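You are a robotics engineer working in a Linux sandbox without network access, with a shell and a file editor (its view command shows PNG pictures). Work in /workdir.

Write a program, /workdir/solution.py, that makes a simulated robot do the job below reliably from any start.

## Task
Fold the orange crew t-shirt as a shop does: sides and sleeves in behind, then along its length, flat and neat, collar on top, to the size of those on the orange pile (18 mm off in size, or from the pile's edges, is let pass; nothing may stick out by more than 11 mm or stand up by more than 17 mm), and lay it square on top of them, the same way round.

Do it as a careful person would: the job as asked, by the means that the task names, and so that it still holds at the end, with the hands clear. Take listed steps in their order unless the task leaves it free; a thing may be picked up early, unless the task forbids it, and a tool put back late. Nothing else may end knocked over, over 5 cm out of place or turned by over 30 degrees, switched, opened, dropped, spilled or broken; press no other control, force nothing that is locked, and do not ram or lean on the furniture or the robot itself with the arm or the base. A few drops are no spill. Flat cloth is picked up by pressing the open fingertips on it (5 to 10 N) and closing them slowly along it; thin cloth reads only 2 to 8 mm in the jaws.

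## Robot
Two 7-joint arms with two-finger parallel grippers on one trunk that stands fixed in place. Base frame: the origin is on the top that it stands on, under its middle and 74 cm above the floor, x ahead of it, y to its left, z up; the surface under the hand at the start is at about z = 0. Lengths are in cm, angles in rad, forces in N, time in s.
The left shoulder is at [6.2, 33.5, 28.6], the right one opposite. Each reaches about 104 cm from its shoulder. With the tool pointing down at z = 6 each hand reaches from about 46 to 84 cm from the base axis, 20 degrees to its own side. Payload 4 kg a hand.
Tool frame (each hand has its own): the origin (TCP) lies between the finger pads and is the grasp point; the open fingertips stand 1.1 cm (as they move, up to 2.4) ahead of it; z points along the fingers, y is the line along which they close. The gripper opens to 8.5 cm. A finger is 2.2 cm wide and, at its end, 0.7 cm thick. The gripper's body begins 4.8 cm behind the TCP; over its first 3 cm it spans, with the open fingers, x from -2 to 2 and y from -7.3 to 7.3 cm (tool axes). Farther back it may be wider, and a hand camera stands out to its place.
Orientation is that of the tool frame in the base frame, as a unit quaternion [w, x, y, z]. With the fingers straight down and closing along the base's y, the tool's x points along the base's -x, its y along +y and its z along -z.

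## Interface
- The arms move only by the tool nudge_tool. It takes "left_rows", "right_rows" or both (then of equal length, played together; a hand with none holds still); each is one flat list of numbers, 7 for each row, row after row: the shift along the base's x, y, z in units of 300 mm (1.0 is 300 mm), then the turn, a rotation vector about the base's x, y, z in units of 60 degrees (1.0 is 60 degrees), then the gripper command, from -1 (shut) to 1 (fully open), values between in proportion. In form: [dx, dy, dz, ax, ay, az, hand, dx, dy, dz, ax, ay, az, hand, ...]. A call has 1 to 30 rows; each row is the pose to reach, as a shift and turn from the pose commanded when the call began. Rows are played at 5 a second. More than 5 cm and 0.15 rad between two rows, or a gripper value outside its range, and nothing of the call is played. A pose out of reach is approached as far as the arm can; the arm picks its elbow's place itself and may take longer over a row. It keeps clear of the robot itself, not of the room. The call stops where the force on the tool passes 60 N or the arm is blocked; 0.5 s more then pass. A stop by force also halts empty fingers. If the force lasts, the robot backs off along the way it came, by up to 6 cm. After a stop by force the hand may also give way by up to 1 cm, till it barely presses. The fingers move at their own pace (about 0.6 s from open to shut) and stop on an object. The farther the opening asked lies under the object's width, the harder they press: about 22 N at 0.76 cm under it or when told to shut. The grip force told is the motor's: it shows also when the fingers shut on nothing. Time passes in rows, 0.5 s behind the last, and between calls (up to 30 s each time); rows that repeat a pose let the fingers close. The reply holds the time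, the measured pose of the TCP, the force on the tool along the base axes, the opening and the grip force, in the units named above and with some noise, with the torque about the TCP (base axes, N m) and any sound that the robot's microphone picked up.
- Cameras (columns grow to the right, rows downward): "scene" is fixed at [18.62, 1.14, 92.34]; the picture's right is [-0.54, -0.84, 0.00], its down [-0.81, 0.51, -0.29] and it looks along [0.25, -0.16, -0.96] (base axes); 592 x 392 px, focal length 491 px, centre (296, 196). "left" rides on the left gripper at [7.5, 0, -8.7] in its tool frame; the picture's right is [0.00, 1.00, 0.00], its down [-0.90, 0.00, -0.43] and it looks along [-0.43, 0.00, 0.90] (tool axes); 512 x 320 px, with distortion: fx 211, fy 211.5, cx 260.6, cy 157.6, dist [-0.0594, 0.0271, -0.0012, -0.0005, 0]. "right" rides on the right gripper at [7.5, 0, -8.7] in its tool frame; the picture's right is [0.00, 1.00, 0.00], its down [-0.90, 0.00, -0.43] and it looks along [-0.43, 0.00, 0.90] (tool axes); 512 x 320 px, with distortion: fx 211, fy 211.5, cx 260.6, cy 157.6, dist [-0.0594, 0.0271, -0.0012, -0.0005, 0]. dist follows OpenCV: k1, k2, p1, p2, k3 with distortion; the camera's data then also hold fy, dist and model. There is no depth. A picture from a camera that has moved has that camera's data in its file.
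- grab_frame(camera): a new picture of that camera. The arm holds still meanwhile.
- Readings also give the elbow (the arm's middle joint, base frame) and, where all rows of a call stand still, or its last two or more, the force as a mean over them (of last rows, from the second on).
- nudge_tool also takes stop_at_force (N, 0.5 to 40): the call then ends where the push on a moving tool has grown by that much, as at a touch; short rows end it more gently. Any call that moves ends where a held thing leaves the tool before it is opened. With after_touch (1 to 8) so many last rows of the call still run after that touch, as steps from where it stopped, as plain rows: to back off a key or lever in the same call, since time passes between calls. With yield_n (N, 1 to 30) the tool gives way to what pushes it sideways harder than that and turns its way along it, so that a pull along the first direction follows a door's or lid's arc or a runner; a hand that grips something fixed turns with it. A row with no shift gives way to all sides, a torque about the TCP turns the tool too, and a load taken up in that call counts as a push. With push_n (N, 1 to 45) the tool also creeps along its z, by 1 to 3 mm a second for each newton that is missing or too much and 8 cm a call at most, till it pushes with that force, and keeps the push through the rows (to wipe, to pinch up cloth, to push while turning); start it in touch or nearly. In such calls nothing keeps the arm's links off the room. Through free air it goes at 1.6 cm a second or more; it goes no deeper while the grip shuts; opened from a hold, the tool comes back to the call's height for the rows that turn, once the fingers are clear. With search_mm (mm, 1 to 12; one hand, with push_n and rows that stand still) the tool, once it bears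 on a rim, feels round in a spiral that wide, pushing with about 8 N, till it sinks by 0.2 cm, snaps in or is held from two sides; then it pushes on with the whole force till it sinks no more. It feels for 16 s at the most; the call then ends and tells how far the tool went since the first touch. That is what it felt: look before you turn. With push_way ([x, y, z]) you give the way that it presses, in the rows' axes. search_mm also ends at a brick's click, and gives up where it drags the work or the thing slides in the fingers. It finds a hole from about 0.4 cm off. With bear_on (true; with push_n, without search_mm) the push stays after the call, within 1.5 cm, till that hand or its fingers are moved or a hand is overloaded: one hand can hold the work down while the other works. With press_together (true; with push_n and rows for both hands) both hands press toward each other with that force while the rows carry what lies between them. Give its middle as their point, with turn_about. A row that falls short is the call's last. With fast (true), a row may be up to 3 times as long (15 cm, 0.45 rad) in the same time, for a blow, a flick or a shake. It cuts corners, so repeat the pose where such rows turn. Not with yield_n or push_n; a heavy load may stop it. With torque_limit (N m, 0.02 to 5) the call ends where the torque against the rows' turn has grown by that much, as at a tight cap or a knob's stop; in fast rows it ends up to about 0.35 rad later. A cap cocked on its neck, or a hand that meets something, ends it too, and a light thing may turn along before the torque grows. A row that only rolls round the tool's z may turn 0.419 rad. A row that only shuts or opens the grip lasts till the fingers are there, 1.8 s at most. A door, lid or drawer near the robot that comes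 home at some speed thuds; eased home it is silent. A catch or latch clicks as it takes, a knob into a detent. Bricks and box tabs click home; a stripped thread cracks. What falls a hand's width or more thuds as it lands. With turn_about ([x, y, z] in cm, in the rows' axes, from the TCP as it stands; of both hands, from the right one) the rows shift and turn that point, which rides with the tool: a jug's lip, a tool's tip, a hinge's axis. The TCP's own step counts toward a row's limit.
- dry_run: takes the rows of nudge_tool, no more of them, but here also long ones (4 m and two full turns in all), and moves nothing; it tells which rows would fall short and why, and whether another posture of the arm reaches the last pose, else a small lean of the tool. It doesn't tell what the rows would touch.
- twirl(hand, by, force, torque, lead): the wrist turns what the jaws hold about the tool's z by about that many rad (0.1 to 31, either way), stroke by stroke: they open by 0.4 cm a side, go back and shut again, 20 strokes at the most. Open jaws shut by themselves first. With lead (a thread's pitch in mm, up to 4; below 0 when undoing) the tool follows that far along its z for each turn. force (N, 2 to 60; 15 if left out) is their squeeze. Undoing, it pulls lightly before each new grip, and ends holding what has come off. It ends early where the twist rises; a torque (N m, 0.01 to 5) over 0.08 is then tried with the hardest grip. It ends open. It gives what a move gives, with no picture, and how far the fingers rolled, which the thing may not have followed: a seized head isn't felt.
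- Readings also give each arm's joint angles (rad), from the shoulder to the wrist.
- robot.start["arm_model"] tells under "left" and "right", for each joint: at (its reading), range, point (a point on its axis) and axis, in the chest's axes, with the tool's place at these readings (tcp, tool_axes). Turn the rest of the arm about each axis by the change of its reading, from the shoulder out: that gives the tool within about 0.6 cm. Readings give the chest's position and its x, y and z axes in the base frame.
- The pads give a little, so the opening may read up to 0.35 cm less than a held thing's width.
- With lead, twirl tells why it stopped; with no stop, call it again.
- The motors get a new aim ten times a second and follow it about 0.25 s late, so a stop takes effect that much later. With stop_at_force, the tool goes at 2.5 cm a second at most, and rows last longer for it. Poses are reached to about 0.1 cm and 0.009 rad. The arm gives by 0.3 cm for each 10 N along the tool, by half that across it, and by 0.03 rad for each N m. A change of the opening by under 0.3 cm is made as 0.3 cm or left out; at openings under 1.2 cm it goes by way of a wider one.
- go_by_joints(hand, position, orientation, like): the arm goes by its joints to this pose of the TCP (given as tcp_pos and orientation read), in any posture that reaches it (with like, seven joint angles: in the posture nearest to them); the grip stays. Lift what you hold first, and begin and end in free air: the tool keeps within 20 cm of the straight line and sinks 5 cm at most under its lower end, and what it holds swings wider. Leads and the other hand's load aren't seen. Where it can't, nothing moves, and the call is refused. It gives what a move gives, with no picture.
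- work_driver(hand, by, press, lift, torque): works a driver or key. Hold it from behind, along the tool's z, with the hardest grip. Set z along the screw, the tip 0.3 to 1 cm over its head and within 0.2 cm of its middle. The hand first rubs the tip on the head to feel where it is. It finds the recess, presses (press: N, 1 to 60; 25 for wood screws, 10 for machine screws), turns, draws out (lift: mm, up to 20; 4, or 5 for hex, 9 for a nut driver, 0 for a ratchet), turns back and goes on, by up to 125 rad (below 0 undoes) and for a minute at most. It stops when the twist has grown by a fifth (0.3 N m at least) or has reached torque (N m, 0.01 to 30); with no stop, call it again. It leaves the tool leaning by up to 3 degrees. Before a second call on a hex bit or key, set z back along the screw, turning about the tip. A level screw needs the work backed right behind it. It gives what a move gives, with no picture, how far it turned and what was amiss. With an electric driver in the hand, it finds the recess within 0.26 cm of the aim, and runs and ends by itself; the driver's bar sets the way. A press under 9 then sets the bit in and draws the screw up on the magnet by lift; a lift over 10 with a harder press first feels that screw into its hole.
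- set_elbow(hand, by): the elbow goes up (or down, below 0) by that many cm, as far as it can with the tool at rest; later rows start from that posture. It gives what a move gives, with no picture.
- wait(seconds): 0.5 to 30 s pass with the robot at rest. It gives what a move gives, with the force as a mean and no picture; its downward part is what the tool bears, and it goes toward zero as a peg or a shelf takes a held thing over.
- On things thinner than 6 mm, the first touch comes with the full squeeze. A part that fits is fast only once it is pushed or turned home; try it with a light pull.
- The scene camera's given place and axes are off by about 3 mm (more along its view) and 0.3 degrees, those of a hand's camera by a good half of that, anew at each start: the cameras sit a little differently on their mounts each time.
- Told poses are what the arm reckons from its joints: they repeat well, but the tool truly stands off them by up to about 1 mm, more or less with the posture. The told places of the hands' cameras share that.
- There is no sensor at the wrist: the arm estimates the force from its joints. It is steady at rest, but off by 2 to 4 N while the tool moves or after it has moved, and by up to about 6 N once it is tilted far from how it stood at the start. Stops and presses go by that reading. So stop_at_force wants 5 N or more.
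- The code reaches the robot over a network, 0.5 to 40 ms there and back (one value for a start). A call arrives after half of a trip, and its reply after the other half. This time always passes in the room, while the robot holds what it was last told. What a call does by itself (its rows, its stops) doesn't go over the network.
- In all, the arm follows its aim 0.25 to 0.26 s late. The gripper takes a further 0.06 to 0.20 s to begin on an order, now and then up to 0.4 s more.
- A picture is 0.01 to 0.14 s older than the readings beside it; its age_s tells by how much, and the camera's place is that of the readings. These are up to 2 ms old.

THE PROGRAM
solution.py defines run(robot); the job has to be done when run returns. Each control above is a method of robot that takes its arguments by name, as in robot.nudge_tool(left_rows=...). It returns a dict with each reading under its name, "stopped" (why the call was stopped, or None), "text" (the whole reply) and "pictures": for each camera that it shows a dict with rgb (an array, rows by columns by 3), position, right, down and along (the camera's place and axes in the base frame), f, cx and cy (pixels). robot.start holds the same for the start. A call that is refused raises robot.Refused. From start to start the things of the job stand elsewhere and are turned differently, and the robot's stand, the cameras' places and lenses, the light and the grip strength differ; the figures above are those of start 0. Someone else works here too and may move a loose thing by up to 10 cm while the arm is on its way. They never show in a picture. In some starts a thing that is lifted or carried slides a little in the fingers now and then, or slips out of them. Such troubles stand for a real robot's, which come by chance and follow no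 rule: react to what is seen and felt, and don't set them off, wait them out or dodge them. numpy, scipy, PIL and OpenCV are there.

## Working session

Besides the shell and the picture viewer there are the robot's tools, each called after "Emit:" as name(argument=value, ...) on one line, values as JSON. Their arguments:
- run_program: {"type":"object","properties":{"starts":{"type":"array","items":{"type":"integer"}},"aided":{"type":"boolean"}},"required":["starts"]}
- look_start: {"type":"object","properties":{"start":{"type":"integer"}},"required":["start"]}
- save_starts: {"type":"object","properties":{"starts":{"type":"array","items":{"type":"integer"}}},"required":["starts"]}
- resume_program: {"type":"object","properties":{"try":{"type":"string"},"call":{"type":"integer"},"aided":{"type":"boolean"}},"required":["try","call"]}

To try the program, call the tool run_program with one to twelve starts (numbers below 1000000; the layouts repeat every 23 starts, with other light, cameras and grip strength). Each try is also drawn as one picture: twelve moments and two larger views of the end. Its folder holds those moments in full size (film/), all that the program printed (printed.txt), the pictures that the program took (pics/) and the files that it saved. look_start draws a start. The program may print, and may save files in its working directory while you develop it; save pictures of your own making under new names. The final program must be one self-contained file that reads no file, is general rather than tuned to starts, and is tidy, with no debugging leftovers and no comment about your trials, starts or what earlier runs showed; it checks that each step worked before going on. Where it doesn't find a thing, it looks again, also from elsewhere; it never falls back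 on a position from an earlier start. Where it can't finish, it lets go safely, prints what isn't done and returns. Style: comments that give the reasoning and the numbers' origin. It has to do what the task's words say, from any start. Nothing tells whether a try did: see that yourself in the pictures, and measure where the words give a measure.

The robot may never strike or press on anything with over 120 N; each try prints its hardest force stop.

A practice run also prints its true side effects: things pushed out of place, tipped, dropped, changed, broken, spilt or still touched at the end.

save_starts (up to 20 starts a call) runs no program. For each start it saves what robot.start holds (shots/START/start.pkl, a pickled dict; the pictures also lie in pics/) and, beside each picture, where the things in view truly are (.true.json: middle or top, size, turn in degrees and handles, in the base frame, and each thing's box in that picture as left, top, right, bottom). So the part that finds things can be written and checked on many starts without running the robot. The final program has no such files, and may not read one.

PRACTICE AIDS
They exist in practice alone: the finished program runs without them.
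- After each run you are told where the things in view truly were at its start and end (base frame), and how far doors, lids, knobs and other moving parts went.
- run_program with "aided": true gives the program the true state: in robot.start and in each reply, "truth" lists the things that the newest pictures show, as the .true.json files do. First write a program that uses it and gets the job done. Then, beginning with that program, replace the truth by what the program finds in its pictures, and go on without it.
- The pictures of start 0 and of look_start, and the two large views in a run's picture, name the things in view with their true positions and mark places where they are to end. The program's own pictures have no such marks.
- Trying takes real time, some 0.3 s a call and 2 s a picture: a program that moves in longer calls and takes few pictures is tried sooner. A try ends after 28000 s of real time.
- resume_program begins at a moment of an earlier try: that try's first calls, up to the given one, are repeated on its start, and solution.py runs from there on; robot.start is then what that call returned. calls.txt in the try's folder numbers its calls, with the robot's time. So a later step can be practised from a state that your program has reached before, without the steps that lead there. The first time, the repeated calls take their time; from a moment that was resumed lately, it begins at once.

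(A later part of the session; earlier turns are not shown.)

```bash
cd /workdir; cat src/h_pile.py; cat dev/full.py; cat dev/mk.sh
```

```text
    # Onto the pile. Often only one hand reaches it, and from one hand the folded shirt cannot
    # hang without falling open. So it is slid to a berth beside the pile and drawn up from there.

    def see_folded(self, centre, base):
        """A folded shirt that lies on the height `base`: its view, the frame of its print,
        and how well that matches. Its outline is 1 cm, its print 2.3 cm over the base."""
        picture = self.picture_of(centre, 42)
        views = [TopView([picture], self.bench, centre, 30, base + z, None if base else self.bench.pile.box(1.5)) for z in (1.0, 2.3)]
        if not views[0].cloth.any() or not views[1].cloth.any():
            raise Trouble("the folded shirt is not in sight")
        return views[0], *find_print(views[1], norm(views[1].grid.xy - centre) < 18)

    def see_packet(self, centre):
        """The folded shirt on the top: its slab, its rim and the frame of its print; None if
        it is not neat or not of the pile's size."""
        for _ in range(2):
            view, marks, match = self.see_folded(centre, 0.0)
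            cloth = Cloth(view, self.bench)
            if norm(cloth.centre - centre) < 5 and match > 0.85:
                break
            centre = cloth.centre
        packet = fit_slab(view, Slab(cloth.centre, marks.first, SLAB_SIZE, 2.3))
        off, out = np.abs(packet.size - self.bench.pile.size).max(), packet.distance(cloth.rim).max()
        self.show(cloth, "packet", [packet.corners()])
        self.note("packet", packet.centre, round(bearing(packet.first)), packet.size, round(out, 1), round(match, 2), packet.local(marks.origin), round(wrap(bearing(marks.first) - bearing(packet.first)), 1), round(cloth.area / packet.size.prod(), 2))
        if match < 0.85 or off > self.leeway() or out > 1.0 or cloth.area < 0.85 * packet.size.prod():
            return None
        return packet, cloth.rim, marks

    def leeway(self):
        """Of the 1.8 cm that the task lets pass, a part is kept back for errors of measure."""
        return min(1.4 + 0.1 * self.tucks, 1.8)

    def plan_pull(self, packet):
        """The plan for drawing the packet onto the pile by the middle of its nearer side.
        It follows the hand like a cart with its axle TAIL behind, so that axle is led along
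        a smooth curve. The plan's `bend` sums up how much that curve turns."""
        pile = self.bench.pile
        side = np.sign((pile.centre - packet.centre) @ pile.second)
        out, end = side * packet.second, side * pile.second
        hold = Hold(packet.world((GRIP_U, side * packet.size[1] / 2)), out, self.bite, self.bite + 2.5)
        goal = pile.world(packet.local(hold.spots(0)[1]) + (0.3, 0))
        first, last = hold.spots(0)[1] - TAIL * out, goal - TAIL * end
        length = norm(last - first)
        a, b = (wrap(bearing(last - first) - bearing(way)) for way in (out, end))
        curve = interpolate.CubicHermiteSpline((0, 1), (first, last), (out * length, end * length))

        # Stops as (share of the curve, cm ahead of it, height). 6.6 cm over the pile the drooping
        # corners just clear its edge; held higher, the packet curls.
        stops = [(0.02, 0, 4)] + [(f, -f, pile.top + 6.6) for f in np.linspace(0.08, 1, 6)] + [(1, 0, pile.top + 1)]

        def ways(i):
            """The edge lies down best from fingers that trail; a wall or the arm's reach may forbid it."""
            found = []
            for trail, aside, flip in itertools.product(PULL_TRAILS, (0, 17, -17, 34, -34), (1, -1)):
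                r = tool_down(out * flip, left_of(out) * aside - out * SCOOP)
                p = tips_at(at(hold.spots(0)[0]), r, hold.opening)
                poses = [(p + UP * HOVER, r), (p, r)]
                for f, ahead, z in stops:
                    way = unit(curve(f, 1))
                    r = tool_down(way * flip, left_of(way) * aside - way * np.interp(f, (0, 0.08), (SCOOP, trail)))
                    poses.append((tips_at(at(curve(f) + (TAIL + ahead) * way, z), r, 0.0), r))
                # Only the outer finger moves as they open; any drag on the upper half would ruck it.
                p = poses[-1][0] + 2.3 * flip * r[:, 1] + 0.3 * r[:, 2]
                poses += [(p, r), (p + at(1.7 * end, 5.6), r), (p + at(0.7 * end, 11), r)]
                found.append(((25 - trail) / 50 + abs(aside) / 100, poses, (0, flip)))
            return {HANDS[i]: found}

        with self.rig.on_pile():
            i, plan = self.rig.choose([0.0, 0.0], ways)
        plan.holds = {HANDS[i]: hold}
        plan.side, plan.bend = side, abs(a) + abs(b) + abs(a + b) + 4 * short(3.5, abs(length - BERTH - 1.5))
        return plan

    def berth(self, size):
        """The best place from which to draw the packet onto the pile, and the bend of that pull."""
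        pile = self.bench.pile
        side, turn = (v.ravel() for v in np.meshgrid((1, -1), np.arange(-40, 41, 5)))
        end, axle = bearing(pile.first) + 90 * side, TAIL + self.bite - size[1] / 2
        centre = pile.centre - axle * heading(end) - BERTH * heading(end - turn / 2) + axle * heading(end - turn)
        berths = facing(centre, bearing(pile.first) - turn)
        outline = along_rim(Slab((0, 0), heading(0), size, 0).corners(), 4.0)
        price = (turn / 20) ** 2 + short(self.slide_room(berths.world(outline)), 2.0) + norm(centre - self.home()) / 20
        for i in np.argsort(price)[:12]:
            try:
                return berths[i], self.plan_pull(Slab(centre[i], berths.first[i], size, 0)).bend
            except Trouble:
                continue
        raise Trouble("no hand reaches the pile")

    def slide_toward(self, packet, berth):
        """Slide the packet to the berth, or to a place on the way. Returns where it is then."""
        bench, pivot = self.bench, np.zeros(2)
        outline = along_rim(packet.local(packet.corners()), 4.0)
        xy = bench.grid.xy[::3, ::3].reshape(-1, 2)
        xy = np.r_[[berth.origin, packet.centre], xy[(bench.room(xy) > 9) & (norm(xy - packet.centre) < 70)]]
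        place, share = (v.ravel() for v in np.meshgrid(range(len(xy)), (1, 0.75, 0.5, 0.25, 0)))
        left = (1 - share) * wrap(bearing(berth.first) - bearing(packet.first))
        goals = facing(xy[place], bearing(berth.first) - left)
        prices = (self.slide_price(goals, berth, pivot, outline) + norm(goals.origin - berth.origin) / 25 + np.abs(left) / 45
                  + short(self.slide_room(goals.world(outline)), min(self.slide_room(berth.world(outline)), 2.0)))
        stays = (norm(goals.origin - packet.centre) < 6) & (np.abs(wrap(bearing(goals.first) - bearing(packet.first))) < 15)
        prices[1:] += 0.5 + 3 * stays[1:]
        plan = self.plan_slide(packet, pivot[None], outline, goals, prices)
        self.slide(plan)
        return plan.frame.origin

    def pull(self, plan):
        rig, (hand,) = self.rig, plan.holds
        self.pinch(plan, leeway=1.5)
        if rig.opening(hand) < 0.4:         # both halves read 0.5 cm or more, the upper one alone 0.3
            self.bite = min(self.bite + 0.6, 5.8)
            raise Trouble("only the upper half was pinched")
        rig.move(*(plan.leg(k) | {"step": 3.0} for k in range(2, len(plan) - 3)))
        self.check_grip(plan.holds)
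        rig.withdraw({hand: (*plan.leg(-3)[hand], 5.0), "rows": 4}, plan.leg(-2), {hand: (*plan.leg(-1)[hand], OPEN)})

    def stroke(self, strokes, opening=3.0):
        """Strokes over the shirt on the pile, each from, to (in the pile's frame) and height."""
        rig, pile = self.rig, self.bench.pile
        stops = [stop for a, b, z in strokes for stop in ((a, 5.5), (a, z), (b, z), (b, 5.5))]

        def ways(i):
            arm, found = rig.arms[HANDS[i]], []
            for closing in heading(bearing(arm.outward(pile.centre)) + np.array([90, -90, 50, -50, 130, -130])):
                poses = []
                for uv, z in [(stops[0][0], 11), *stops, (stops[-1][0], 11)]:
                    xy = pile.world(uv)
                    r = tool_down(closing, arm.easy_lean(at(xy, pile.top + 6), way=left_of(closing), limit=44))
                    poses.append((tips_at(at(xy, pile.top + z), r, opening), r))
                found.append((np.mean([1 + r[2, 2] for _, r in poses]) * 3, poses, None))
            return {HANDS[i]: found}

        with rig.on_pile():
            i, plan = rig.choose([rig.reach(h, pile.centre) for h in HANDS], ways)
        rig.begin(plan)
        rig.move(*({HANDS[i]: (*plan.leg(k)[HANDS[i]], opening), "rows": 2 if k % 4 in (2, 3) else 1} for k in range(1, len(plan))),
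                 {HANDS[i]: (None, None, OPEN), "rows": 3})

    def smooth(self, side):
        """The corners that led have lagged by about 2 cm, which leaves humps beside them: brush
        them out lightly (pressed, the cloth is 0.7 cm thick), then pat the collar and the fold."""
        strokes = [((7, 6.2), (8.3, 7.6), 0.8)]
        strokes += [(uv, uv, 0.2) for uv in ((-6, 6), (-9, 0), (-5, 0), (5, 5), (9, 6), (9, 0), (9, -6))]
        self.stroke([(np.array(a) * (1, side), np.array(b) * (1, side), z) for a, b, z in strokes])

    def lies_well(self, rim):
        """Whether the shirt lies square on the pile. Its edges show where they stand out; where
        they fall short, they are told by the print, in whose frame its `rim` is given."""
        pile = self.bench.pile
        view, marks, match = self.see_folded(pile.centre, pile.top)
        seen = pile.local(view.grid.outline(view.grid.piece(view.grid.morph(view.cloth, cv2.MORPH_OPEN, 0.5), pile.centre)))
        told = pile.local(marks.world(rim))
        over, reckoned = (np.r_[-uv.min(0), uv.max(0)] - np.tile(pile.size / 2, 2) for uv in (seen, told))
        turn = wrap(bearing(marks.first) - bearing(pile.first))
        self.show_top(view, "onpile", [pile.corners(), marks.world(rim)])
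        self.note("onpile", over, reckoned, round(turn, 1), round(match, 2))
        return match > 0.85 and abs(turn) < 7 and max(over.max(), -reckoned.min()) < self.leeway()

    def show_top(self, *what):
        pass

    def lift_off(self):
        """Take the shirt off the pile again. Returns where to look for it."""
        pile = self.bench.pile
        with self.rig.on_pile():
            plan = self.plan_lay([ridge_hold(pile.world((-5, 0)), pile.top)], self.lane)
        return self.do_lay(plan)

    def pile_is_bare(self):
        """Whether the print on top of the pile is that of its own top shirt, going by its height."""
        pile = self.bench.pile
        above = self.picture_of(pile.centre, 42)
        aside = self.picture_of(pile.centre, 42, offset=-16 * self.rig.arms[above.camera].outward(pile.centre))
        height, agreement = print_height([above, aside], pile)
        return agreement > 0.8 and height < pile.top + 0.3

    def stack(self, centre):
        """Bring the folded shirt onto the pile. Returns False if it is not fit for that."""
        checked = False
        for _ in range(10):
            found = self.see_packet(centre)
            if found is None:
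                break
            packet, rim, marks = found
            if not checked and norm(packet.centre - self.bench.pile.centre) < BERTH + 8:
                checked = self.measure_pile(self.bench.pile.centre)
            berth, bend = self.berth(packet.size)
            plan = attempt(self.plan_pull, packet)
            self.note("berth", berth.origin, round(bearing(berth.first)), round(bend), plan and round(plan.bend))
            if plan and plan.bend < bend + 14:
                self.note("pull", plan.cost, plan)
                self.pull(plan)
                self.placed = marks.local(rim)
                self.lies_well(self.placed)
                self.smooth(plan.side)
                return True
            centre = self.slide_toward(packet, berth)
            self.look = centre, None
        return False

    # The whole

    def step(self):
        """Look at the shirt and take it a step on. Returns whether the job is done."""
        if self.placed is not None:
            rim, self.placed = self.placed, None
            if self.lies_well(rim):
                return True
            self.look, self.name = self.lift_off(), "lane"
        cloth = self.see_shirt(*self.look, name=self.name)
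        if cloth is None:
            if self.pile_is_bare():
                raise Lost("the shirt is nowhere on the top")
            self.look, self.name = self.lift_off(), "lane"
            return False
        self.look = cloth.centre, None
        if cloth.shirt and cloth.area < 700:        # a packet covers 530 cm2, a strip 950
            self.last = None
            if self.stack(cloth.centre):
                return False
            cloth = self.see_shirt(*self.look, name="badpacket") or cloth
        strip = self.as_strip(cloth)
        look = strip and self.fold_length(*strip)
        self.look = look or self.do_lay(self.next_lay(cloth))
        self.name = {None: "strip" if self.slides else "tucked", self.lane: "lane", self.diagonal: "diag", self.side: "side", self.fold: "strip"}[self.last]
        return False

    def do(self, steps=70):
        self.look, self.name = (self.survey(), None), "heap"
        self.plan_lays()
        while steps > 0 or self.placed is not None:
            steps -= 1
            try:
                if self.step():
                    return
            except Trouble as why:
                self.note("Trouble", why)
                self.make_safe()
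                self.name = "unknown"
        raise Trouble("the shirt would not come out neat enough")
def body(robot):
    j=Job(robot)
    try: j.do(int(open('/workdir/dev/steps.txt').read())); log('RESULT done')
    except (Trouble,Lost) as w: log('RESULT not done',w)
    robot.wait(seconds=.5)
#!/bin/bash
# mk.sh exp.py : build a development solution.py
cd /workdir
cat src/[a-y]_*.py dev/dbg.py dev/dbg2.py > solution.py
for f in "$@"; do cat dev/$f >> solution.py; done
cat >> solution.py <<'X'

def run(robot):
    spy=Spy(robot)
    try: body(spy)
    except Exception: log(traceback.format_exc())
    finally: spy.save()
X
python3 -c "import ast;ast.parse(open('solution.py').read())"
```

```bash
cd /workdir; cat src/c_see.py src/d_bench.py src/e_shirt.py
```

```text
# -------------------------------------------------------------------- seeing

CELL = 0.25                         # cm for each cell of a top view

# The log of red over green does not change with shade. Over the bare top's, the
# cloth's is higher by 0.43 and the floor's by up to 0.18; the print's is lower.
# With that, the log of green over blue rises 0.6 times as much for cloth and floor
# alike; the white print's falls short of this by 0.18, a blurred edge's by 0.07.
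CLOTH_RED, YELLOW_FOR_RED, PRINT_PALE = 0.43, 0.6, 0.18

# Where a hand's own open fingers show in its camera (pixels), with a margin.
OWN_FINGERS = np.array([(0, 262), (45, 243), (118, 228), (160, 182), (196, 182), (198, 228),
                        (180, 290), (342, 290), (324, 228), (326, 182), (362, 182), (404, 228),
                        (477, 243), (512, 256), (512, 320), (0, 320)])


class Picture:
    """A camera's picture, with the parts that show the robot masked out."""

    def __init__(self, data, camera, spheres):
        self.data, self.camera, self.rgb = data, camera, data["rgb"]
        self.eye = np.array(data["position"], float)
        logs = np.log(cv2.GaussianBlur(self.rgb.astype(np.float32), (0, 0), 0.7) + 4)
        self.redness = logs[..., 0] - logs[..., 1]
        self.yellowness = logs[..., 1] - logs[..., 2]
        self.clear = np.ones(self.redness.shape, np.uint8)
        if camera in HANDS:
            cv2.fillPoly(self.clear, [OWN_FINGERS], 0)
        ball = unit([v for v in itertools.product((-1, 0, 1), repeat=3) if any(v)])
        for hand, centres in spheres.items():
            count = len(ARM_RADII) if hand == camera else len(RADII)
            for i in range(count):
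                pair = [i, max(i - 1, 0)] if i < len(ARM_RADII) else [i]
                self.clear[self.covered(np.concatenate([centres[k] + ball * (RADII[k] + 1.2) for k in pair]))] = 0

    def covered(self, points):
        """The pixels that the hull of some points covers."""
        u, v = self.project(points)
        pixels, mask = np.c_[u, v][u > -9000], np.zeros(self.clear.shape, np.uint8)
        if len(pixels) > 2:
            cv2.fillConvexPoly(mask, cv2.convexHull(np.round(pixels).astype(np.int32)), 1)
        return mask > 0

    def project(self, points):
        """Pixel columns and rows of points; far outside for those not in front."""
        c = self.data
        d = np.asarray(points, float) - self.eye
        depth = d @ np.array(c["along"])
        x, y = (d @ np.array(c[axis]) / np.maximum(depth, 1e-3) for axis in ("right", "down"))
        r2 = x * x + y * y
        bad = (depth < 1.0) | (r2 > 4.0)
        k1, k2, p1, p2, k3 = c.get("dist", [0.0] * 5)
        r2 = np.minimum(r2, 4.0)
        k = 1 + r2 * (k1 + r2 * (k2 + r2 * k3))
        u = c["f"] * (x * k + 2 * p1 * x * y + p2 * (r2 + 2 * x * x)) + c["cx"]
        v = c.get("fy", c["f"]) * (y * k + p1 * (r2 + 2 * y * y) + 2 * p2 * x * y) + c["cy"]
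        return np.where(bad, -1e4, u).astype(np.float32), np.where(bad, -1e4, v).astype(np.float32)

    def sample(self, points, *layers):
        """Whether a 2-D array of points is seen, and the layers' values there."""
        u, v = self.project(points)
        rows, columns = self.clear.shape
        seen = (u > 1) & (u < columns - 2) & (v > 1) & (v < rows - 2)
        seen &= cv2.remap(self.clear, u, v, cv2.INTER_NEAREST) > 0
        return (seen, *(cv2.remap(layer, u, v, cv2.INTER_LINEAR) for layer in layers))

    def coarseness(self, points):
        """How many cm of a level plane go on one pixel at these points."""
        d = points - self.eye
        return np.abs(d @ np.array(self.data["along"])) ** 1.5 / np.sqrt(np.abs(d[..., 2])) / self.data["f"]


class Grid:
    """Cells on a level plane: rows go along x, columns along y."""

    def __init__(self, low, high, cell=CELL):
        self.low, self.cell = np.array(low, float), cell
        self.xy = np.stack(np.meshgrid(*(np.arange(a, b, cell) for a, b in zip(low, high)),
                                       indexing="ij"), -1)
        self.shape = self.xy.shape[:2]

    def points(self, z):
        return np.concatenate([self.xy, np.full((*self.shape, 1), z)], -1)

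    def read(self, layer, xy, order=1):
        index = (np.asarray(xy) - self.low) / self.cell
        return ndimage.map_coordinates(layer, np.moveaxis(index.reshape(-1, 2), -1, 0), np.float32,
                                       order=order, mode="nearest").reshape(index.shape[:-1])

    def depth(self, mask):
        """Signed distance to a mask's rim in cm, positive inside."""
        inside, outside = (cv2.distanceTransform(m.astype(np.uint8), cv2.DIST_L2, 5) for m in (mask, ~mask))
        return np.clip(np.where(mask, inside - 0.5, 0.5 - outside) * self.cell, -200, 200)

    def disc(self, radius):
        n = 2 * int(round(radius / self.cell)) + 1
        return cv2.getStructuringElement(cv2.MORPH_ELLIPSE, (n, n))

    def morph(self, mask, operation, radius):
        return cv2.morphologyEx(mask.astype(np.uint8), operation, self.disc(radius)) > 0

    def piece(self, mask, xy):
        """The connected part of a mask that lies nearest to a point."""
        labels = ndimage.label(mask)[0]
        return labels == labels.flat[np.where(mask, norm(self.xy - xy), np.inf).argmin()]

    def outline(self, mask):
        contours = cv2.findContours(mask.astype(np.uint8), cv2.RETR_EXTERNAL, cv2.CHAIN_APPROX_NONE)[0]
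        return max(contours, key=len)[:, 0, ::-1] * self.cell + self.low


class TopView:
    """Pictures laid together on a level plane: which cells are known, which show
    cloth, and how much print. `ignore` gives the corners of a thing to leave out."""

    def __init__(self, pictures, bench, centre, half, z, ignore=None, cell=CELL):
        self.pictures, self.z = pictures, z
        self.grid = grid = Grid(centre - half, centre + half, cell)
        points = grid.points(z)
        layers = []
        for pic in pictures:
            seen, red, yellow, rgb = pic.sample(points, pic.redness, pic.yellowness, pic.rgb)
            if ignore is not None:
                seen &= pic.sample(points, pic.covered(ignore).astype(np.float32))[1] < 0.5
            red, yellow = (layer - wood for layer, wood in zip((red, yellow), bench.wood_colour(pic)))
            red = np.where(rgb[..., 0] > 240, np.maximum(red, yellow / YELLOW_FOR_RED), red)    # red is overexposed
            pale = (YELLOW_FOR_RED * red - yellow) * (rgb[..., 1] > 0.7 * np.median(pic.rgb[..., 1]))
            # A slanting view is as bad as a coarse one: it shifts whatever stands up.
            slant = norm(points[..., :2] - pic.eye[:2]) / (pic.eye[2] - z)
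            unsure = 0.0 if pic.camera in HANDS else 0.15       # the scene camera is the worse mounted
            layers.append((red, pale, np.where(seen, pic.coarseness(points) + 0.25 * slant + unsure, np.inf)))
        reds, pales, coarse = (np.array(layer) for layer in zip(*layers))
        best = coarse.min(0)
        self.known = np.isfinite(best)
        # Cloth is where all good views show it; that drops the sides of raised folds.
        self.red = np.where(self.known, np.where(coarse <= 1.25 * best, reds, np.inf).min(0), 0.0)
        self.on_top = bench.depth(grid.xy) > 0
        orange = grid.morph(self.red > CLOTH_RED * np.where(self.on_top, 0.5, 0.7), cv2.MORPH_OPEN, 0.5)
        # The print makes pale holes and notches in the orange.
        red, pale = (np.take_along_axis(layer, coarse.argmin(0)[None], 0)[0] for layer in (reds, pales))
        pale = grid.morph(self.known & (pale > 0.65 * PRINT_PALE), cv2.MORPH_OPEN, 0.5) & (grid.depth(orange) > -5)
        printed = ndimage.binary_propagation(pale & grid.morph(orange, cv2.MORPH_CLOSE, 3.0), mask=pale)
        self.cloth = ndimage.binary_fill_holes(grid.morph(orange | printed, cv2.MORPH_CLOSE, 1.0)) & self.known
        inner = grid.morph(self.cloth, cv2.MORPH_ERODE, 1.0) & (grid.depth(printed) > -4)
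        self.print = np.clip((0.7 - red / CLOTH_RED) / 0.5, 0, 1) * (inner | printed)


def view_ways(arm, target, height, long_way=None):
    """Ways (as in Rig.trial) for the hand's camera to have the target in the middle
    of the picture's clear upper part (15 degrees over its axis), from as nearly
    straight above as may be and with `long_way` across the picture."""
    out = arm.outward(target)
    ups = heading(bearing(out) + np.array([0, 30, -30, 60, -60]))
    if long_way is not None:
        ups = heading(bearing(long_way) + np.array([90, -90, 70, -70, 110, -110]))
    ways = []
    for up, back, aside in itertools.product(ups, (0, 8, -8, 16, -16, 26, 38), (0, 10, -10, 20, -20)):
        eye = at(target - out * back + left_of(out) * aside, height)
        sight = unit(at(target) - eye)
        right = unit(np.cross(sight, at(up)))
        z = spin(right, CAMERA_PITCH - 15) @ sight
        r = np.column_stack([np.cross(right, z), right, z])
        skew = 0 if long_way is None else abs(up @ long_way)
        ways.append(((back ** 2 + aside ** 2) / 800 + 0.5 * skew, [(eye - r @ CAMERA_PLACE, r)], None))
    return ways


# ----------------------------------------------------------------- the bench

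class Slab(Frame):
    """A folded shirt: its middle, the direction from its collar to its fold, its
    length and width, and the height of its top."""

    def __init__(self, centre, along, size, top):
        super().__init__(centre, along, left_of(along))
        self.centre, self.along, self.size, self.top = self.origin, self.first, np.array(size), top

    def distance(self, xy):
        """How far points lie outside the rectangle; negative inside."""
        d = np.abs(self.local(xy)) - self.size / 2
        return norm(np.maximum(d, 0)) + np.minimum(d.max(-1), 0)

    def corners(self, margin=0.0):
        return self.world(np.array([(1, 1), (1, -1), (-1, -1), (-1, 1)]) * (self.size / 2 + margin))

    def box(self, margin):
        return np.array([at(xy, z) for xy in self.corners(margin) for z in (0.0, self.top)])


class Bench:
    """What is known of the top that the robot stands on: its front edge, the walls
    round it, what stands on it, and the pile."""

    def __init__(self, rig):
        self.rig, self.pile = rig, None
        self.grid = Grid((-50, -100), (120, 130), 1.0)
        self.bare = np.zeros(self.grid.shape, bool)
        self.seen = np.zeros(self.grid.shape, bool)
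        self.steps = []
        self.columns = np.array([arm.shoulder[:2] for arm in rig.arms.values()])
        self.start_spheres = np.concatenate([rig.spheres(h)[0] for h in HANDS])
        self.colours = {}

    def depth(self, xy):
        """Distance in from the front edge."""
        return self.offset - xy @ self.normal

    def wood_colour(self, pic):
        """The bare top's redness and yellowness in a picture; where too little of it
        shows, those last seen by that camera."""
        seen, red, yellow = pic.sample(self.grid.points(0), pic.redness, pic.yellowness)
        seen &= (self.depth(self.grid.xy) > 2) & (self.depth(self.grid.xy) < 65)
        if pic.camera in self.colours:
            known = self.colours[pic.camera]
            seen &= (np.abs(red - known[0]) < 0.15) & (yellow > known[1] - 0.15)
        if seen.sum() > 150:
            self.colours[pic.camera] = np.median(red[seen]), np.median(yellow[seen])
        return self.colours.get(pic.camera, (0.22, 0.34))      # the usual figures for this wood

    def find_edge(self, pictures):
        """The front edge is the longest straight line with the redder floor beyond it."""
        grid = Grid((-20, -90), (110, 110), 0.5)
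        for pic in pictures:
            seen, red = pic.sample(grid.points(0), pic.redness)
            plain = ndimage.binary_erosion(seen & (np.abs(red - np.median(red[seen])) < 0.3), iterations=4)
            slope = np.stack([ndimage.gaussian_filter(red, 1.5, order=o) for o in ((1, 0), (0, 1))], -1) / grid.cell
            steep = plain & (norm(slope) > 0.02)
            self.steps.append(np.c_[grid.xy[steep], slope[steep]])
        steps = np.concatenate(self.steps)
        xy, slope, lines = steps[:, :2], steps[:, 2:], []
        for normal in heading(np.arange(-85, 85, 0.5)):
            votes = np.clip(slope @ normal, -0.08, 0.08) * (np.abs(unit(slope) @ normal) > 0.9)
            bins = np.arange(0, 90, 0.25) + (self.columns @ normal).max()
            tally = ndimage.gaussian_filter1d(np.histogram(xy @ normal, bins, weights=votes)[0], 2)
            lines.append((tally.max(), bins[tally.argmax()] + 0.125, normal))
        _, self.offset, self.normal = max(lines, key=lambda line: line[0])
        self.along = left_of(self.normal)

    def learn(self, pictures):
        """Add pictures to the map of the top."""
        grid = self.grid
        on_top = self.depth(grid.xy) > 0
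        for pic in pictures:
            seen, red, yellow = pic.sample(grid.points(0), pic.redness, pic.yellowness)
            red, yellow = (layer - wood for layer, wood in zip((red, yellow), self.wood_colour(pic)))
            # Walls and things are greyer or bluer than wood; cloth lies on wood.
            cloth = ndimage.binary_fill_holes(grid.morph(seen & (red > 0.1), cv2.MORPH_CLOSE, 2))
            bare = seen & on_top & (((np.abs(red) < 0.1) & (yellow > -0.09)) | cloth)
            self.bare |= grid.morph(bare, cv2.MORPH_OPEN, 2)
            self.seen |= seen & on_top
        # A wall is taken to stand just behind the farthest bare top seen that way, or
        # behind the arms as they stood at first, and 13 cm or more from a shoulder.
        self.rig.walls = []
        taken = grid.morph(self.seen & ~grid.morph(self.bare, cv2.MORPH_CLOSE, 2), cv2.MORPH_OPEN, 2)
        for normal in (-self.normal, self.along, -self.along):
            offset = max(np.sort(grid.xy[self.bare] @ normal)[-40] - 1, (self.columns @ normal).max() + 13,
                         (self.start_spheres[:, :2] @ normal + np.tile(RADII, 2)).max() + 2)
            self.rig.walls.append((normal, offset))
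            taken |= grid.xy @ normal > offset
        for foot in (*self.columns, (0.0, 0.0)):
            taken |= norm(grid.xy - foot) < 6.0
        self.clearance = grid.depth(~taken)

    def clear(self, xy):
        """Distance from whatever stands on the top, the pile apart."""
        return self.grid.read(self.clearance, xy)

    def room(self, xy):
        """Distance from anything that is not bare top."""
        room = np.minimum(self.depth(xy), self.clear(xy))
        return room if self.pile is None else np.minimum(room, self.pile.distance(xy))

    def fence(self, xy):
        """Distance from the line of the columns and the mast. Cloth that is taken across
        that line catches on them."""
        column, half = self.columns.max(0), np.abs(xy)[..., 1:] * [0, 1] + xy[..., :1] * [1, 0]
        return norm(half - column * np.clip(half @ column / (column @ column), 0, 1)[..., None]) - 6.0

    def cramp(self, xy):
        """A price for cloth that lies on points (the last axis but one). Lying partly
< truncated lines 283-287 >
...1))


# A shirt of the pile as it shows from above, in its own axes: its size, and the
# print's bar and emblem as (from, to, half width).
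SLAB_SIZE = np.array([23.6, 21.0])
SLAB_PRINT = ((7.0, 9.3, 6.0, 1.0), (-1.2, 6.1, 3.7, 0.45))


def print_pattern(uv):
    """How much print a folded shirt shows at points of its own."""
    return sum(share * np.clip(np.minimum(np.minimum(uv[..., 0] - a, b - uv[..., 0]),
                                          half - np.abs(uv[..., 1])) + 0.5, 0, 1)
               for a, b, half, share in SLAB_PRINT)


def find_print(view, where):
    """The frame (as a Slab's) in which the print's pattern best matches the print that
    shows within a mask, and their correlation."""
    grid, uv = view.grid, Grid((-4, -9), (12, 9), 0.5).xy.reshape(-1, 2)
    shown, pattern = ndimage.gaussian_filter(view.print * where, 0.5 / grid.cell), print_pattern(uv)
    middle = np.average(grid.xy.reshape(-1, 2), 0, shown.ravel() + 1e-9)
    weight = np.average(uv, 0, pattern)

    def frame(pose):
        return facing(middle + pose[:2] - turned(weight, pose[2]), pose[2])

    def mismatch(pose):
        values = grid.read(shown, frame(pose).world(uv))
        return -unit(values - values.mean()) @ unit(pattern - pattern.mean())

    first = min((np.array([0.0, 0.0, turn]) for turn in range(0, 360, 10)), key=mismatch)
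    best = optimize.minimize(mismatch, first, method="Nelder-Mead", options={
        "initial_simplex": first + np.diag([1, 1, 5, 0])[:, :3], "xatol": 0.02})
    return frame(best.x), -best.fun


def find_slab(view, near=None, within=np.inf):
    """The place in a view that looks most like a folded shirt, and how much so
    (1 at best): cloth within the rectangle, none round it, the print in its place."""
    grid, step = view.grid, int(round(1.0 / view.grid.cell))
    cloth, printed = (cv2.blur(layer.astype(np.float32), (step, step))[::step, ::step]
                      for layer in (view.known * (2.0 * view.cloth - 1), view.print))
    xy = grid.xy[::step, ::step]
    kernel = Grid((-20, -20), (21, 21), 1.0).xy
    allowed = np.ones(cloth.shape, bool) if near is None else norm(xy - near) < within
    best = (-np.inf, None)
    for along in heading(np.arange(0, 360, 6)):
        slab = Slab((0, 0), along, SLAB_SIZE, view.z)
        d, pattern = slab.distance(kernel), print_pattern(slab.local(kernel))
        inside, ring = d < -0.5, (d > 0.5) & (d < 3)
        shape = 0.3 * inside / inside.sum() - 0.2 * ring / ring.sum()
        pattern = (pattern - pattern[inside].mean()) * inside
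        score = sum(cv2.filter2D(layer, -1, weights.astype(np.float32), borderType=cv2.BORDER_CONSTANT)
                    for layer, weights in ((cloth, shape), (printed, 0.5 * pattern / (pattern ** 2).sum())))
        k = np.unravel_index(np.where(allowed, score, -np.inf).argmax(), score.shape)
        if score[k] > best[0]:
            best = (score[k], Slab(xy[k], along, SLAB_SIZE, view.z))
    return best[1], best[0]


def fit_slab(view, slab):
    """Fit the rectangle to the cloth's outline: its sides give the direction, and
    the outer tenth of the outline on each side gives that side's place."""
    body = view.grid.morph(view.cloth | (slab.distance(view.grid.xy) < -2.5), cv2.MORPH_OPEN, 0.5)
    rim = view.grid.outline(view.grid.piece(body, slab.centre))
    rim = rim[(np.abs(slab.distance(rim)) < 3.5) & (view.grid.read(view.grid.depth(view.known), rim) > 1)]
    for _ in range(3):
        uv = slab.local(rim)
        slopes, bounds = [], np.zeros((2, 2))
        for axis, sign in itertools.product((0, 1), (-1, 1)):
            side = uv[(sign * uv[:, axis] > slab.size[axis] / 2 - 3.5)
                      & (np.abs(uv[:, 1 - axis]) < slab.size[1 - axis] / 2 - 3)]
            if len(side) < 6 / view.grid.cell:
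                bounds[axis, (sign + 1) // 2] = np.nan
                continue
            bounds[axis, (sign + 1) // 2] = sign * (np.percentile(sign * side[:, axis], 90) + view.grid.cell / 2)
            if (axis, sign) != (0, -1):             # the collar's end is not straight
                slopes.append(np.polyfit(side[:, 1 - axis], side[:, axis], 1)[0] * (1 if axis else -1))
        for axis in (0, 1):                         # a hidden side is taken from its opposite
            low, high = bounds[axis]
            if np.isnan(low) or np.isnan(high):
                middle = np.nan_to_num(np.fmax(low + slab.size[axis] / 2, high - slab.size[axis] / 2))
                bounds[axis] = middle + slab.size[axis] * np.array([-0.5, 0.5])
        along = turned(slab.along, np.degrees(np.mean(slopes)) if slopes else 0.0)
        slab = Slab(slab.world(bounds.mean(1)), along, bounds[:, 1] - bounds[:, 0], slab.top)
    return slab


def print_height(pictures, slab):
    """The height at which two pictures from different places agree on the print."""
    uv = Grid((-3, -8), (11, 8)).xy
    heights, agreement = np.arange(1.0, 12.0, 0.2), []
    for z in heights:
        points = np.concatenate([slab.world(uv), np.full((*uv.shape[:2], 1), z)], -1)
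        (seen_a, a), (seen_b, b) = (pic.sample(points, pic.redness) for pic in pictures)
        both = seen_a & seen_b
        agreement.append(np.corrcoef(a[both], b[both])[0, 1] if both.mean() > 0.5 else -1)
    return heights[np.argmax(agreement)], max(agreement)


# ----------------------------------------------------------------- the shirt

# The shirt as measured lying flat: u runs from the hem to the collar, v across.
HEM, ARMPIT, TIP, SEAM, NECK = np.array([(0, 17.7), (31, 17.25), (38.4, 26.5), (43.3, 14.5), (47.7, 5.6)])
HALF_OUTLINE = np.array([HEM, ARMPIT, (30.8, 21.1), TIP, SEAM, NECK, (46.8, 2.5)])
OUTLINE = np.concatenate([HALF_OUTLINE, HALF_OUTLINE[::-1] * [1, -1]])
MIRROR = np.array([1.0, -1.0])
SLEEVE_TOP = np.array([42.0, 17.7])         # on its upper edge, in line with the shirt's side
DIAGONAL = norm(TIP - HEM * MIRROR)
LENGTH = NECK[0]
SLAB_MIDDLE = 36.4              # where the pile's shirts have their middle, going by the print
HALF_WIDTH = 10.1               # with both sides folded in; the last fold spreads it to the pile's
STRIP = np.array([(0, 1), (LENGTH, 1), (LENGTH, -1), (0, -1)]) * [1, HALF_WIDTH]


def along_rim(polygon, step=1.0):
    """Points at even steps round a polygon."""
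    closed = np.concatenate([polygon, polygon[:1]])
    way = np.r_[0, np.cumsum(norm(np.diff(closed, axis=0)))]
    return np.column_stack([np.interp(np.arange(0, way[-1], step), way, c) for c in closed.T])


def inside(polygon, points):
    """Signed distance of points to a polygon's rim, positive inside."""
    contour = polygon.astype(np.float32)
    return np.array([cv2.pointPolygonTest(contour, (float(x), float(y)), True)
                     for x, y in points.reshape(-1, 2)]).reshape(points.shape[:-1])


def spread_over(polygon, step=6.0):
    """Points evenly over a polygon, with its corners."""
    points = Grid(polygon.min(0) + 1, polygon.max(0), step).xy.reshape(-1, 2)
    return np.concatenate([points[inside(polygon, points) > 0], polygon])


def shirt_in(frames, first, second):
    """The shirt's own frame, where it trails behind two held points of its +v side."""
    t = unit(first - second)
    own = Frame((first + second) / 2, t, -left_of(t))
    return Frame(frames.world(own.local(np.zeros(2))), *(frames.way(np.array([own.first[k], own.second[k]])) for k in (0, 1)))


class Cloth:
    """The shirt in a view: its cells and its rim. For each point of the rim: whether it
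    is a true edge on the bare top, and the way that points out of the cloth."""
    STEP = 0.5                  # between the rim's points

    def __init__(self, view, bench):
        self.view, grid = view, view.grid
        cloth = view.cloth & (bench.depth(grid.xy) > -4)
        by_pile = bench.pile.distance(grid.xy)
        # Cloth on both sides of the pile may be one piece that lies across it.
        labels, count = ndimage.label(cloth | (~view.known & (by_pile < 5)))
        areas = np.bincount(labels[cloth], minlength=count + 1) * grid.cell ** 2
        self.area = areas.max()
        if self.area < 100:             # even a tight heap covers twice that
            raise Trouble("the shirt is not in sight")
        self.mask = cloth & (labels == areas.argmax())
        self.mask &= grid.morph(grid.morph(self.mask, cv2.MORPH_OPEN, 1.0), cv2.MORPH_DILATE, 4.0)
        self.cells = grid.xy[self.mask]
        self.centre = self.cells.mean(0)
        self.depth = grid.depth(self.mask)
        self.sure = view.known & (bench.depth(grid.xy) > 0.5)
        self.sure[[0, -1]] = self.sure[:, [0, -1]] = False
        self.rim = rim = along_rim(ndimage.gaussian_filter1d(grid.outline(self.mask), 1.5, 0, mode="wrap"), self.STEP)
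        self.true_edge = grid.read(grid.depth(self.sure), rim) > 0.7
        self.unseen = (~self.true_edge & (bench.depth(rim) > 2) & (bench.pile.distance(rim) > 5)).sum() * self.STEP
        # Within 4 cm of an edge point: where the cloth's weight lies, and its share,
        # which is a half on a straight edge and a quarter at a square corner.
        disc = grid.disc(4.0).astype(np.float32)
        self.share, *middle = (grid.read(cv2.filter2D((self.mask * layer).astype(np.float32), -1, disc / disc.sum()), rim)
                               for layer in (1.0, grid.xy[..., 0], grid.xy[..., 1]))
        self.out = unit(rim - np.column_stack(middle) / self.share[:, None])
        self.corners = np.flatnonzero((self.share == ndimage.minimum_filter1d(self.share, 11, mode="wrap"))
                                      & (self.share < 0.44) & self.true_edge)
        self.print_area = (view.print * self.mask).sum() * grid.cell ** 2
        # A whole print lying flat covers 60 cm2 and correlates with its pattern by 0.9.
        self.print_frame, match = find_print(view, self.mask)
        self.shirt = None
        if self.print_area > 42 and match > 0.85:
            self.shirt = facing(self.print_frame.world((SLAB_MIDDLE, 0)), bearing(-self.print_frame.first))

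    def nearest(self, xy):
        """The rim's point that lies nearest to a place, corners preferred."""
        return (norm(self.rim - xy) + 15 * self.share).argmin()

    def gap(self, xy):
        """How far points (the last axis but one) lie off the cloth's edge, on average."""
        grid = self.view.grid
        return np.where(grid.read(self.sure.astype(np.float32), xy) > 0.5, np.abs(grid.read(self.depth, xy)), 1.5).mean(-1)

    def flanks(self):
        """Stretches of the rim that look like the shirt's side: from the hem's corner by the
        armpit's notch to the sleeve's tip, and on along the shoulder. Each comes as its
        unlikeness and the rim's points at the tip, 9.5 cm beyond it, and at the hem's corner."""
        rim, share, count, found = self.rim, self.share, len(self.rim), []
        hollow = dot(np.roll(rim, 6, 0) + np.roll(rim, -6, 0) - 2 * rim, self.out)
        notches = np.flatnonzero((hollow == ndimage.maximum_filter1d(hollow, 15, mode="wrap")) & (hollow > 1.2))
        for armpit, way in itertools.product(notches, (1, -1)):
            options = []
            for hem, tip in itertools.permutations(self.corners, 2):
                side, sleeve = (way * steps % count * self.STEP for steps in (armpit - hem, tip - armpit))
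                if not (18 < side < 38 and 7 < sleeve < 20):
                    continue
                first = unit(rim[armpit] - rim[hem])
                frame = Frame((0, 0), first, left_of(first) * np.sign(left_of(first) @ self.out[armpit]))
                frame.origin = rim[armpit] - frame.way(ARMPIT)
                beyond = (tip + way * int(9.5 / self.STEP)) % count
                shorter = frame.local(rim[hem])[0]      # pleats shorten the side; nothing lengthens it
                off = [shorter / (5 if shorter > 0 else 2), (side - ARMPIT[0] + shorter) / 2,
                       norm(frame.local(rim[tip]) - TIP) / 4, norm(frame.local(rim[beyond]) - SLEEVE_TOP) / 4,
                       *short(0.27, share[[hem, tip]]) / 0.08]
                options.append((norm(np.array(off)), (tip, beyond, hem)))
            found += sorted(options)[:1]
        return sorted(found)

    def fit_corner(self, shirt):
        """Fit the flat shirt's hem and side to the cloth round their corner, from a frame
        on. Returns the new frame and the gap that is left within 10 cm of the corner."""
        grid, rim = self.view.grid, along_rim(OUTLINE)
        away = norm(rim - HEM)
        weights, sure = np.exp(-(away / 14) ** 2), self.sure.astype(np.float32)

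        def misfit(change):
            xy = shirt.moved(HEM, change[:2], change[2]).world(rim)
            return weights * grid.read(self.depth, xy) * grid.read(sure, xy)

        def slopes(change):     # over steps that are longer than a cell's grain
            return np.column_stack([(misfit(change + step) - misfit(change - step)) / 0.4 for step in 0.2 * np.eye(3)])

        first = np.r_[self.rim[self.nearest(shirt.world(HEM))] - shirt.world(HEM), 0.0]
        change = optimize.least_squares(misfit, first, slopes, loss="cauchy", f_scale=0.6, x_scale=[1, 1, 2]).x
        fitted = shirt.moved(HEM, change[:2], change[2])
        return fitted, self.gap(fitted.world(rim[away < 11])) + short(6.0, norm(change[:2])) + short(20.0, abs(change[2]))

    def fit_shoulder(self, shirt):
        """The like for the shoulder; the print tells all but how far up it lies."""
        rim = along_rim(OUTLINE)
        shifts = np.arange(-2.5, 1.6, 0.2)[:, None] * [1, 0]
        gaps = [self.gap(shirt.world(rim[(rim[:, 0] > 40) & (np.abs(rim[:, 1] - 8) < 7)] + shift)) for shift in shifts]
        return Frame(shirt.world(shifts[np.argmin(gaps)]), shirt.first, shirt.second), min(gaps)

    def sides(self, frame, places):
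        """Where the cloth begins and ends along the frame's second axis, at places on its first."""
        u, v = frame.local(self.cells).T
        rows = [v[np.abs(u - place) < 0.5] for place in places]
        return np.array([(row.min(), row.max()) if len(row) else (0.0, 0.0) for row in rows])

    def strip(self):
        """The frame of a shirt with its sides folded in, its length and its sides."""
        _, size, degrees = cv2.minAreaRect(self.rim.astype(np.float32))
        first = heading(degrees + 90 * (size[1] > size[0]))
        first *= np.sign((self.print_frame.origin - self.centre) @ first) or 1
        frame = Frame(self.centre, first, left_of(first))
        for _ in range(2):
            hem, neck = np.percentile(frame.local(self.cells)[:, 0], [0.3, 99.9])
            places = hem + np.arange(2.0, 39.0)
            slope, offset = np.polyfit(places - hem, self.sides(frame, places).mean(1), 1)
            first = unit(frame.way((1, slope)))
            frame = Frame(frame.world((hem, offset)), first, left_of(first))
        return frame, neck - hem, self.sides(frame, np.arange(2.0, 43.0))
```

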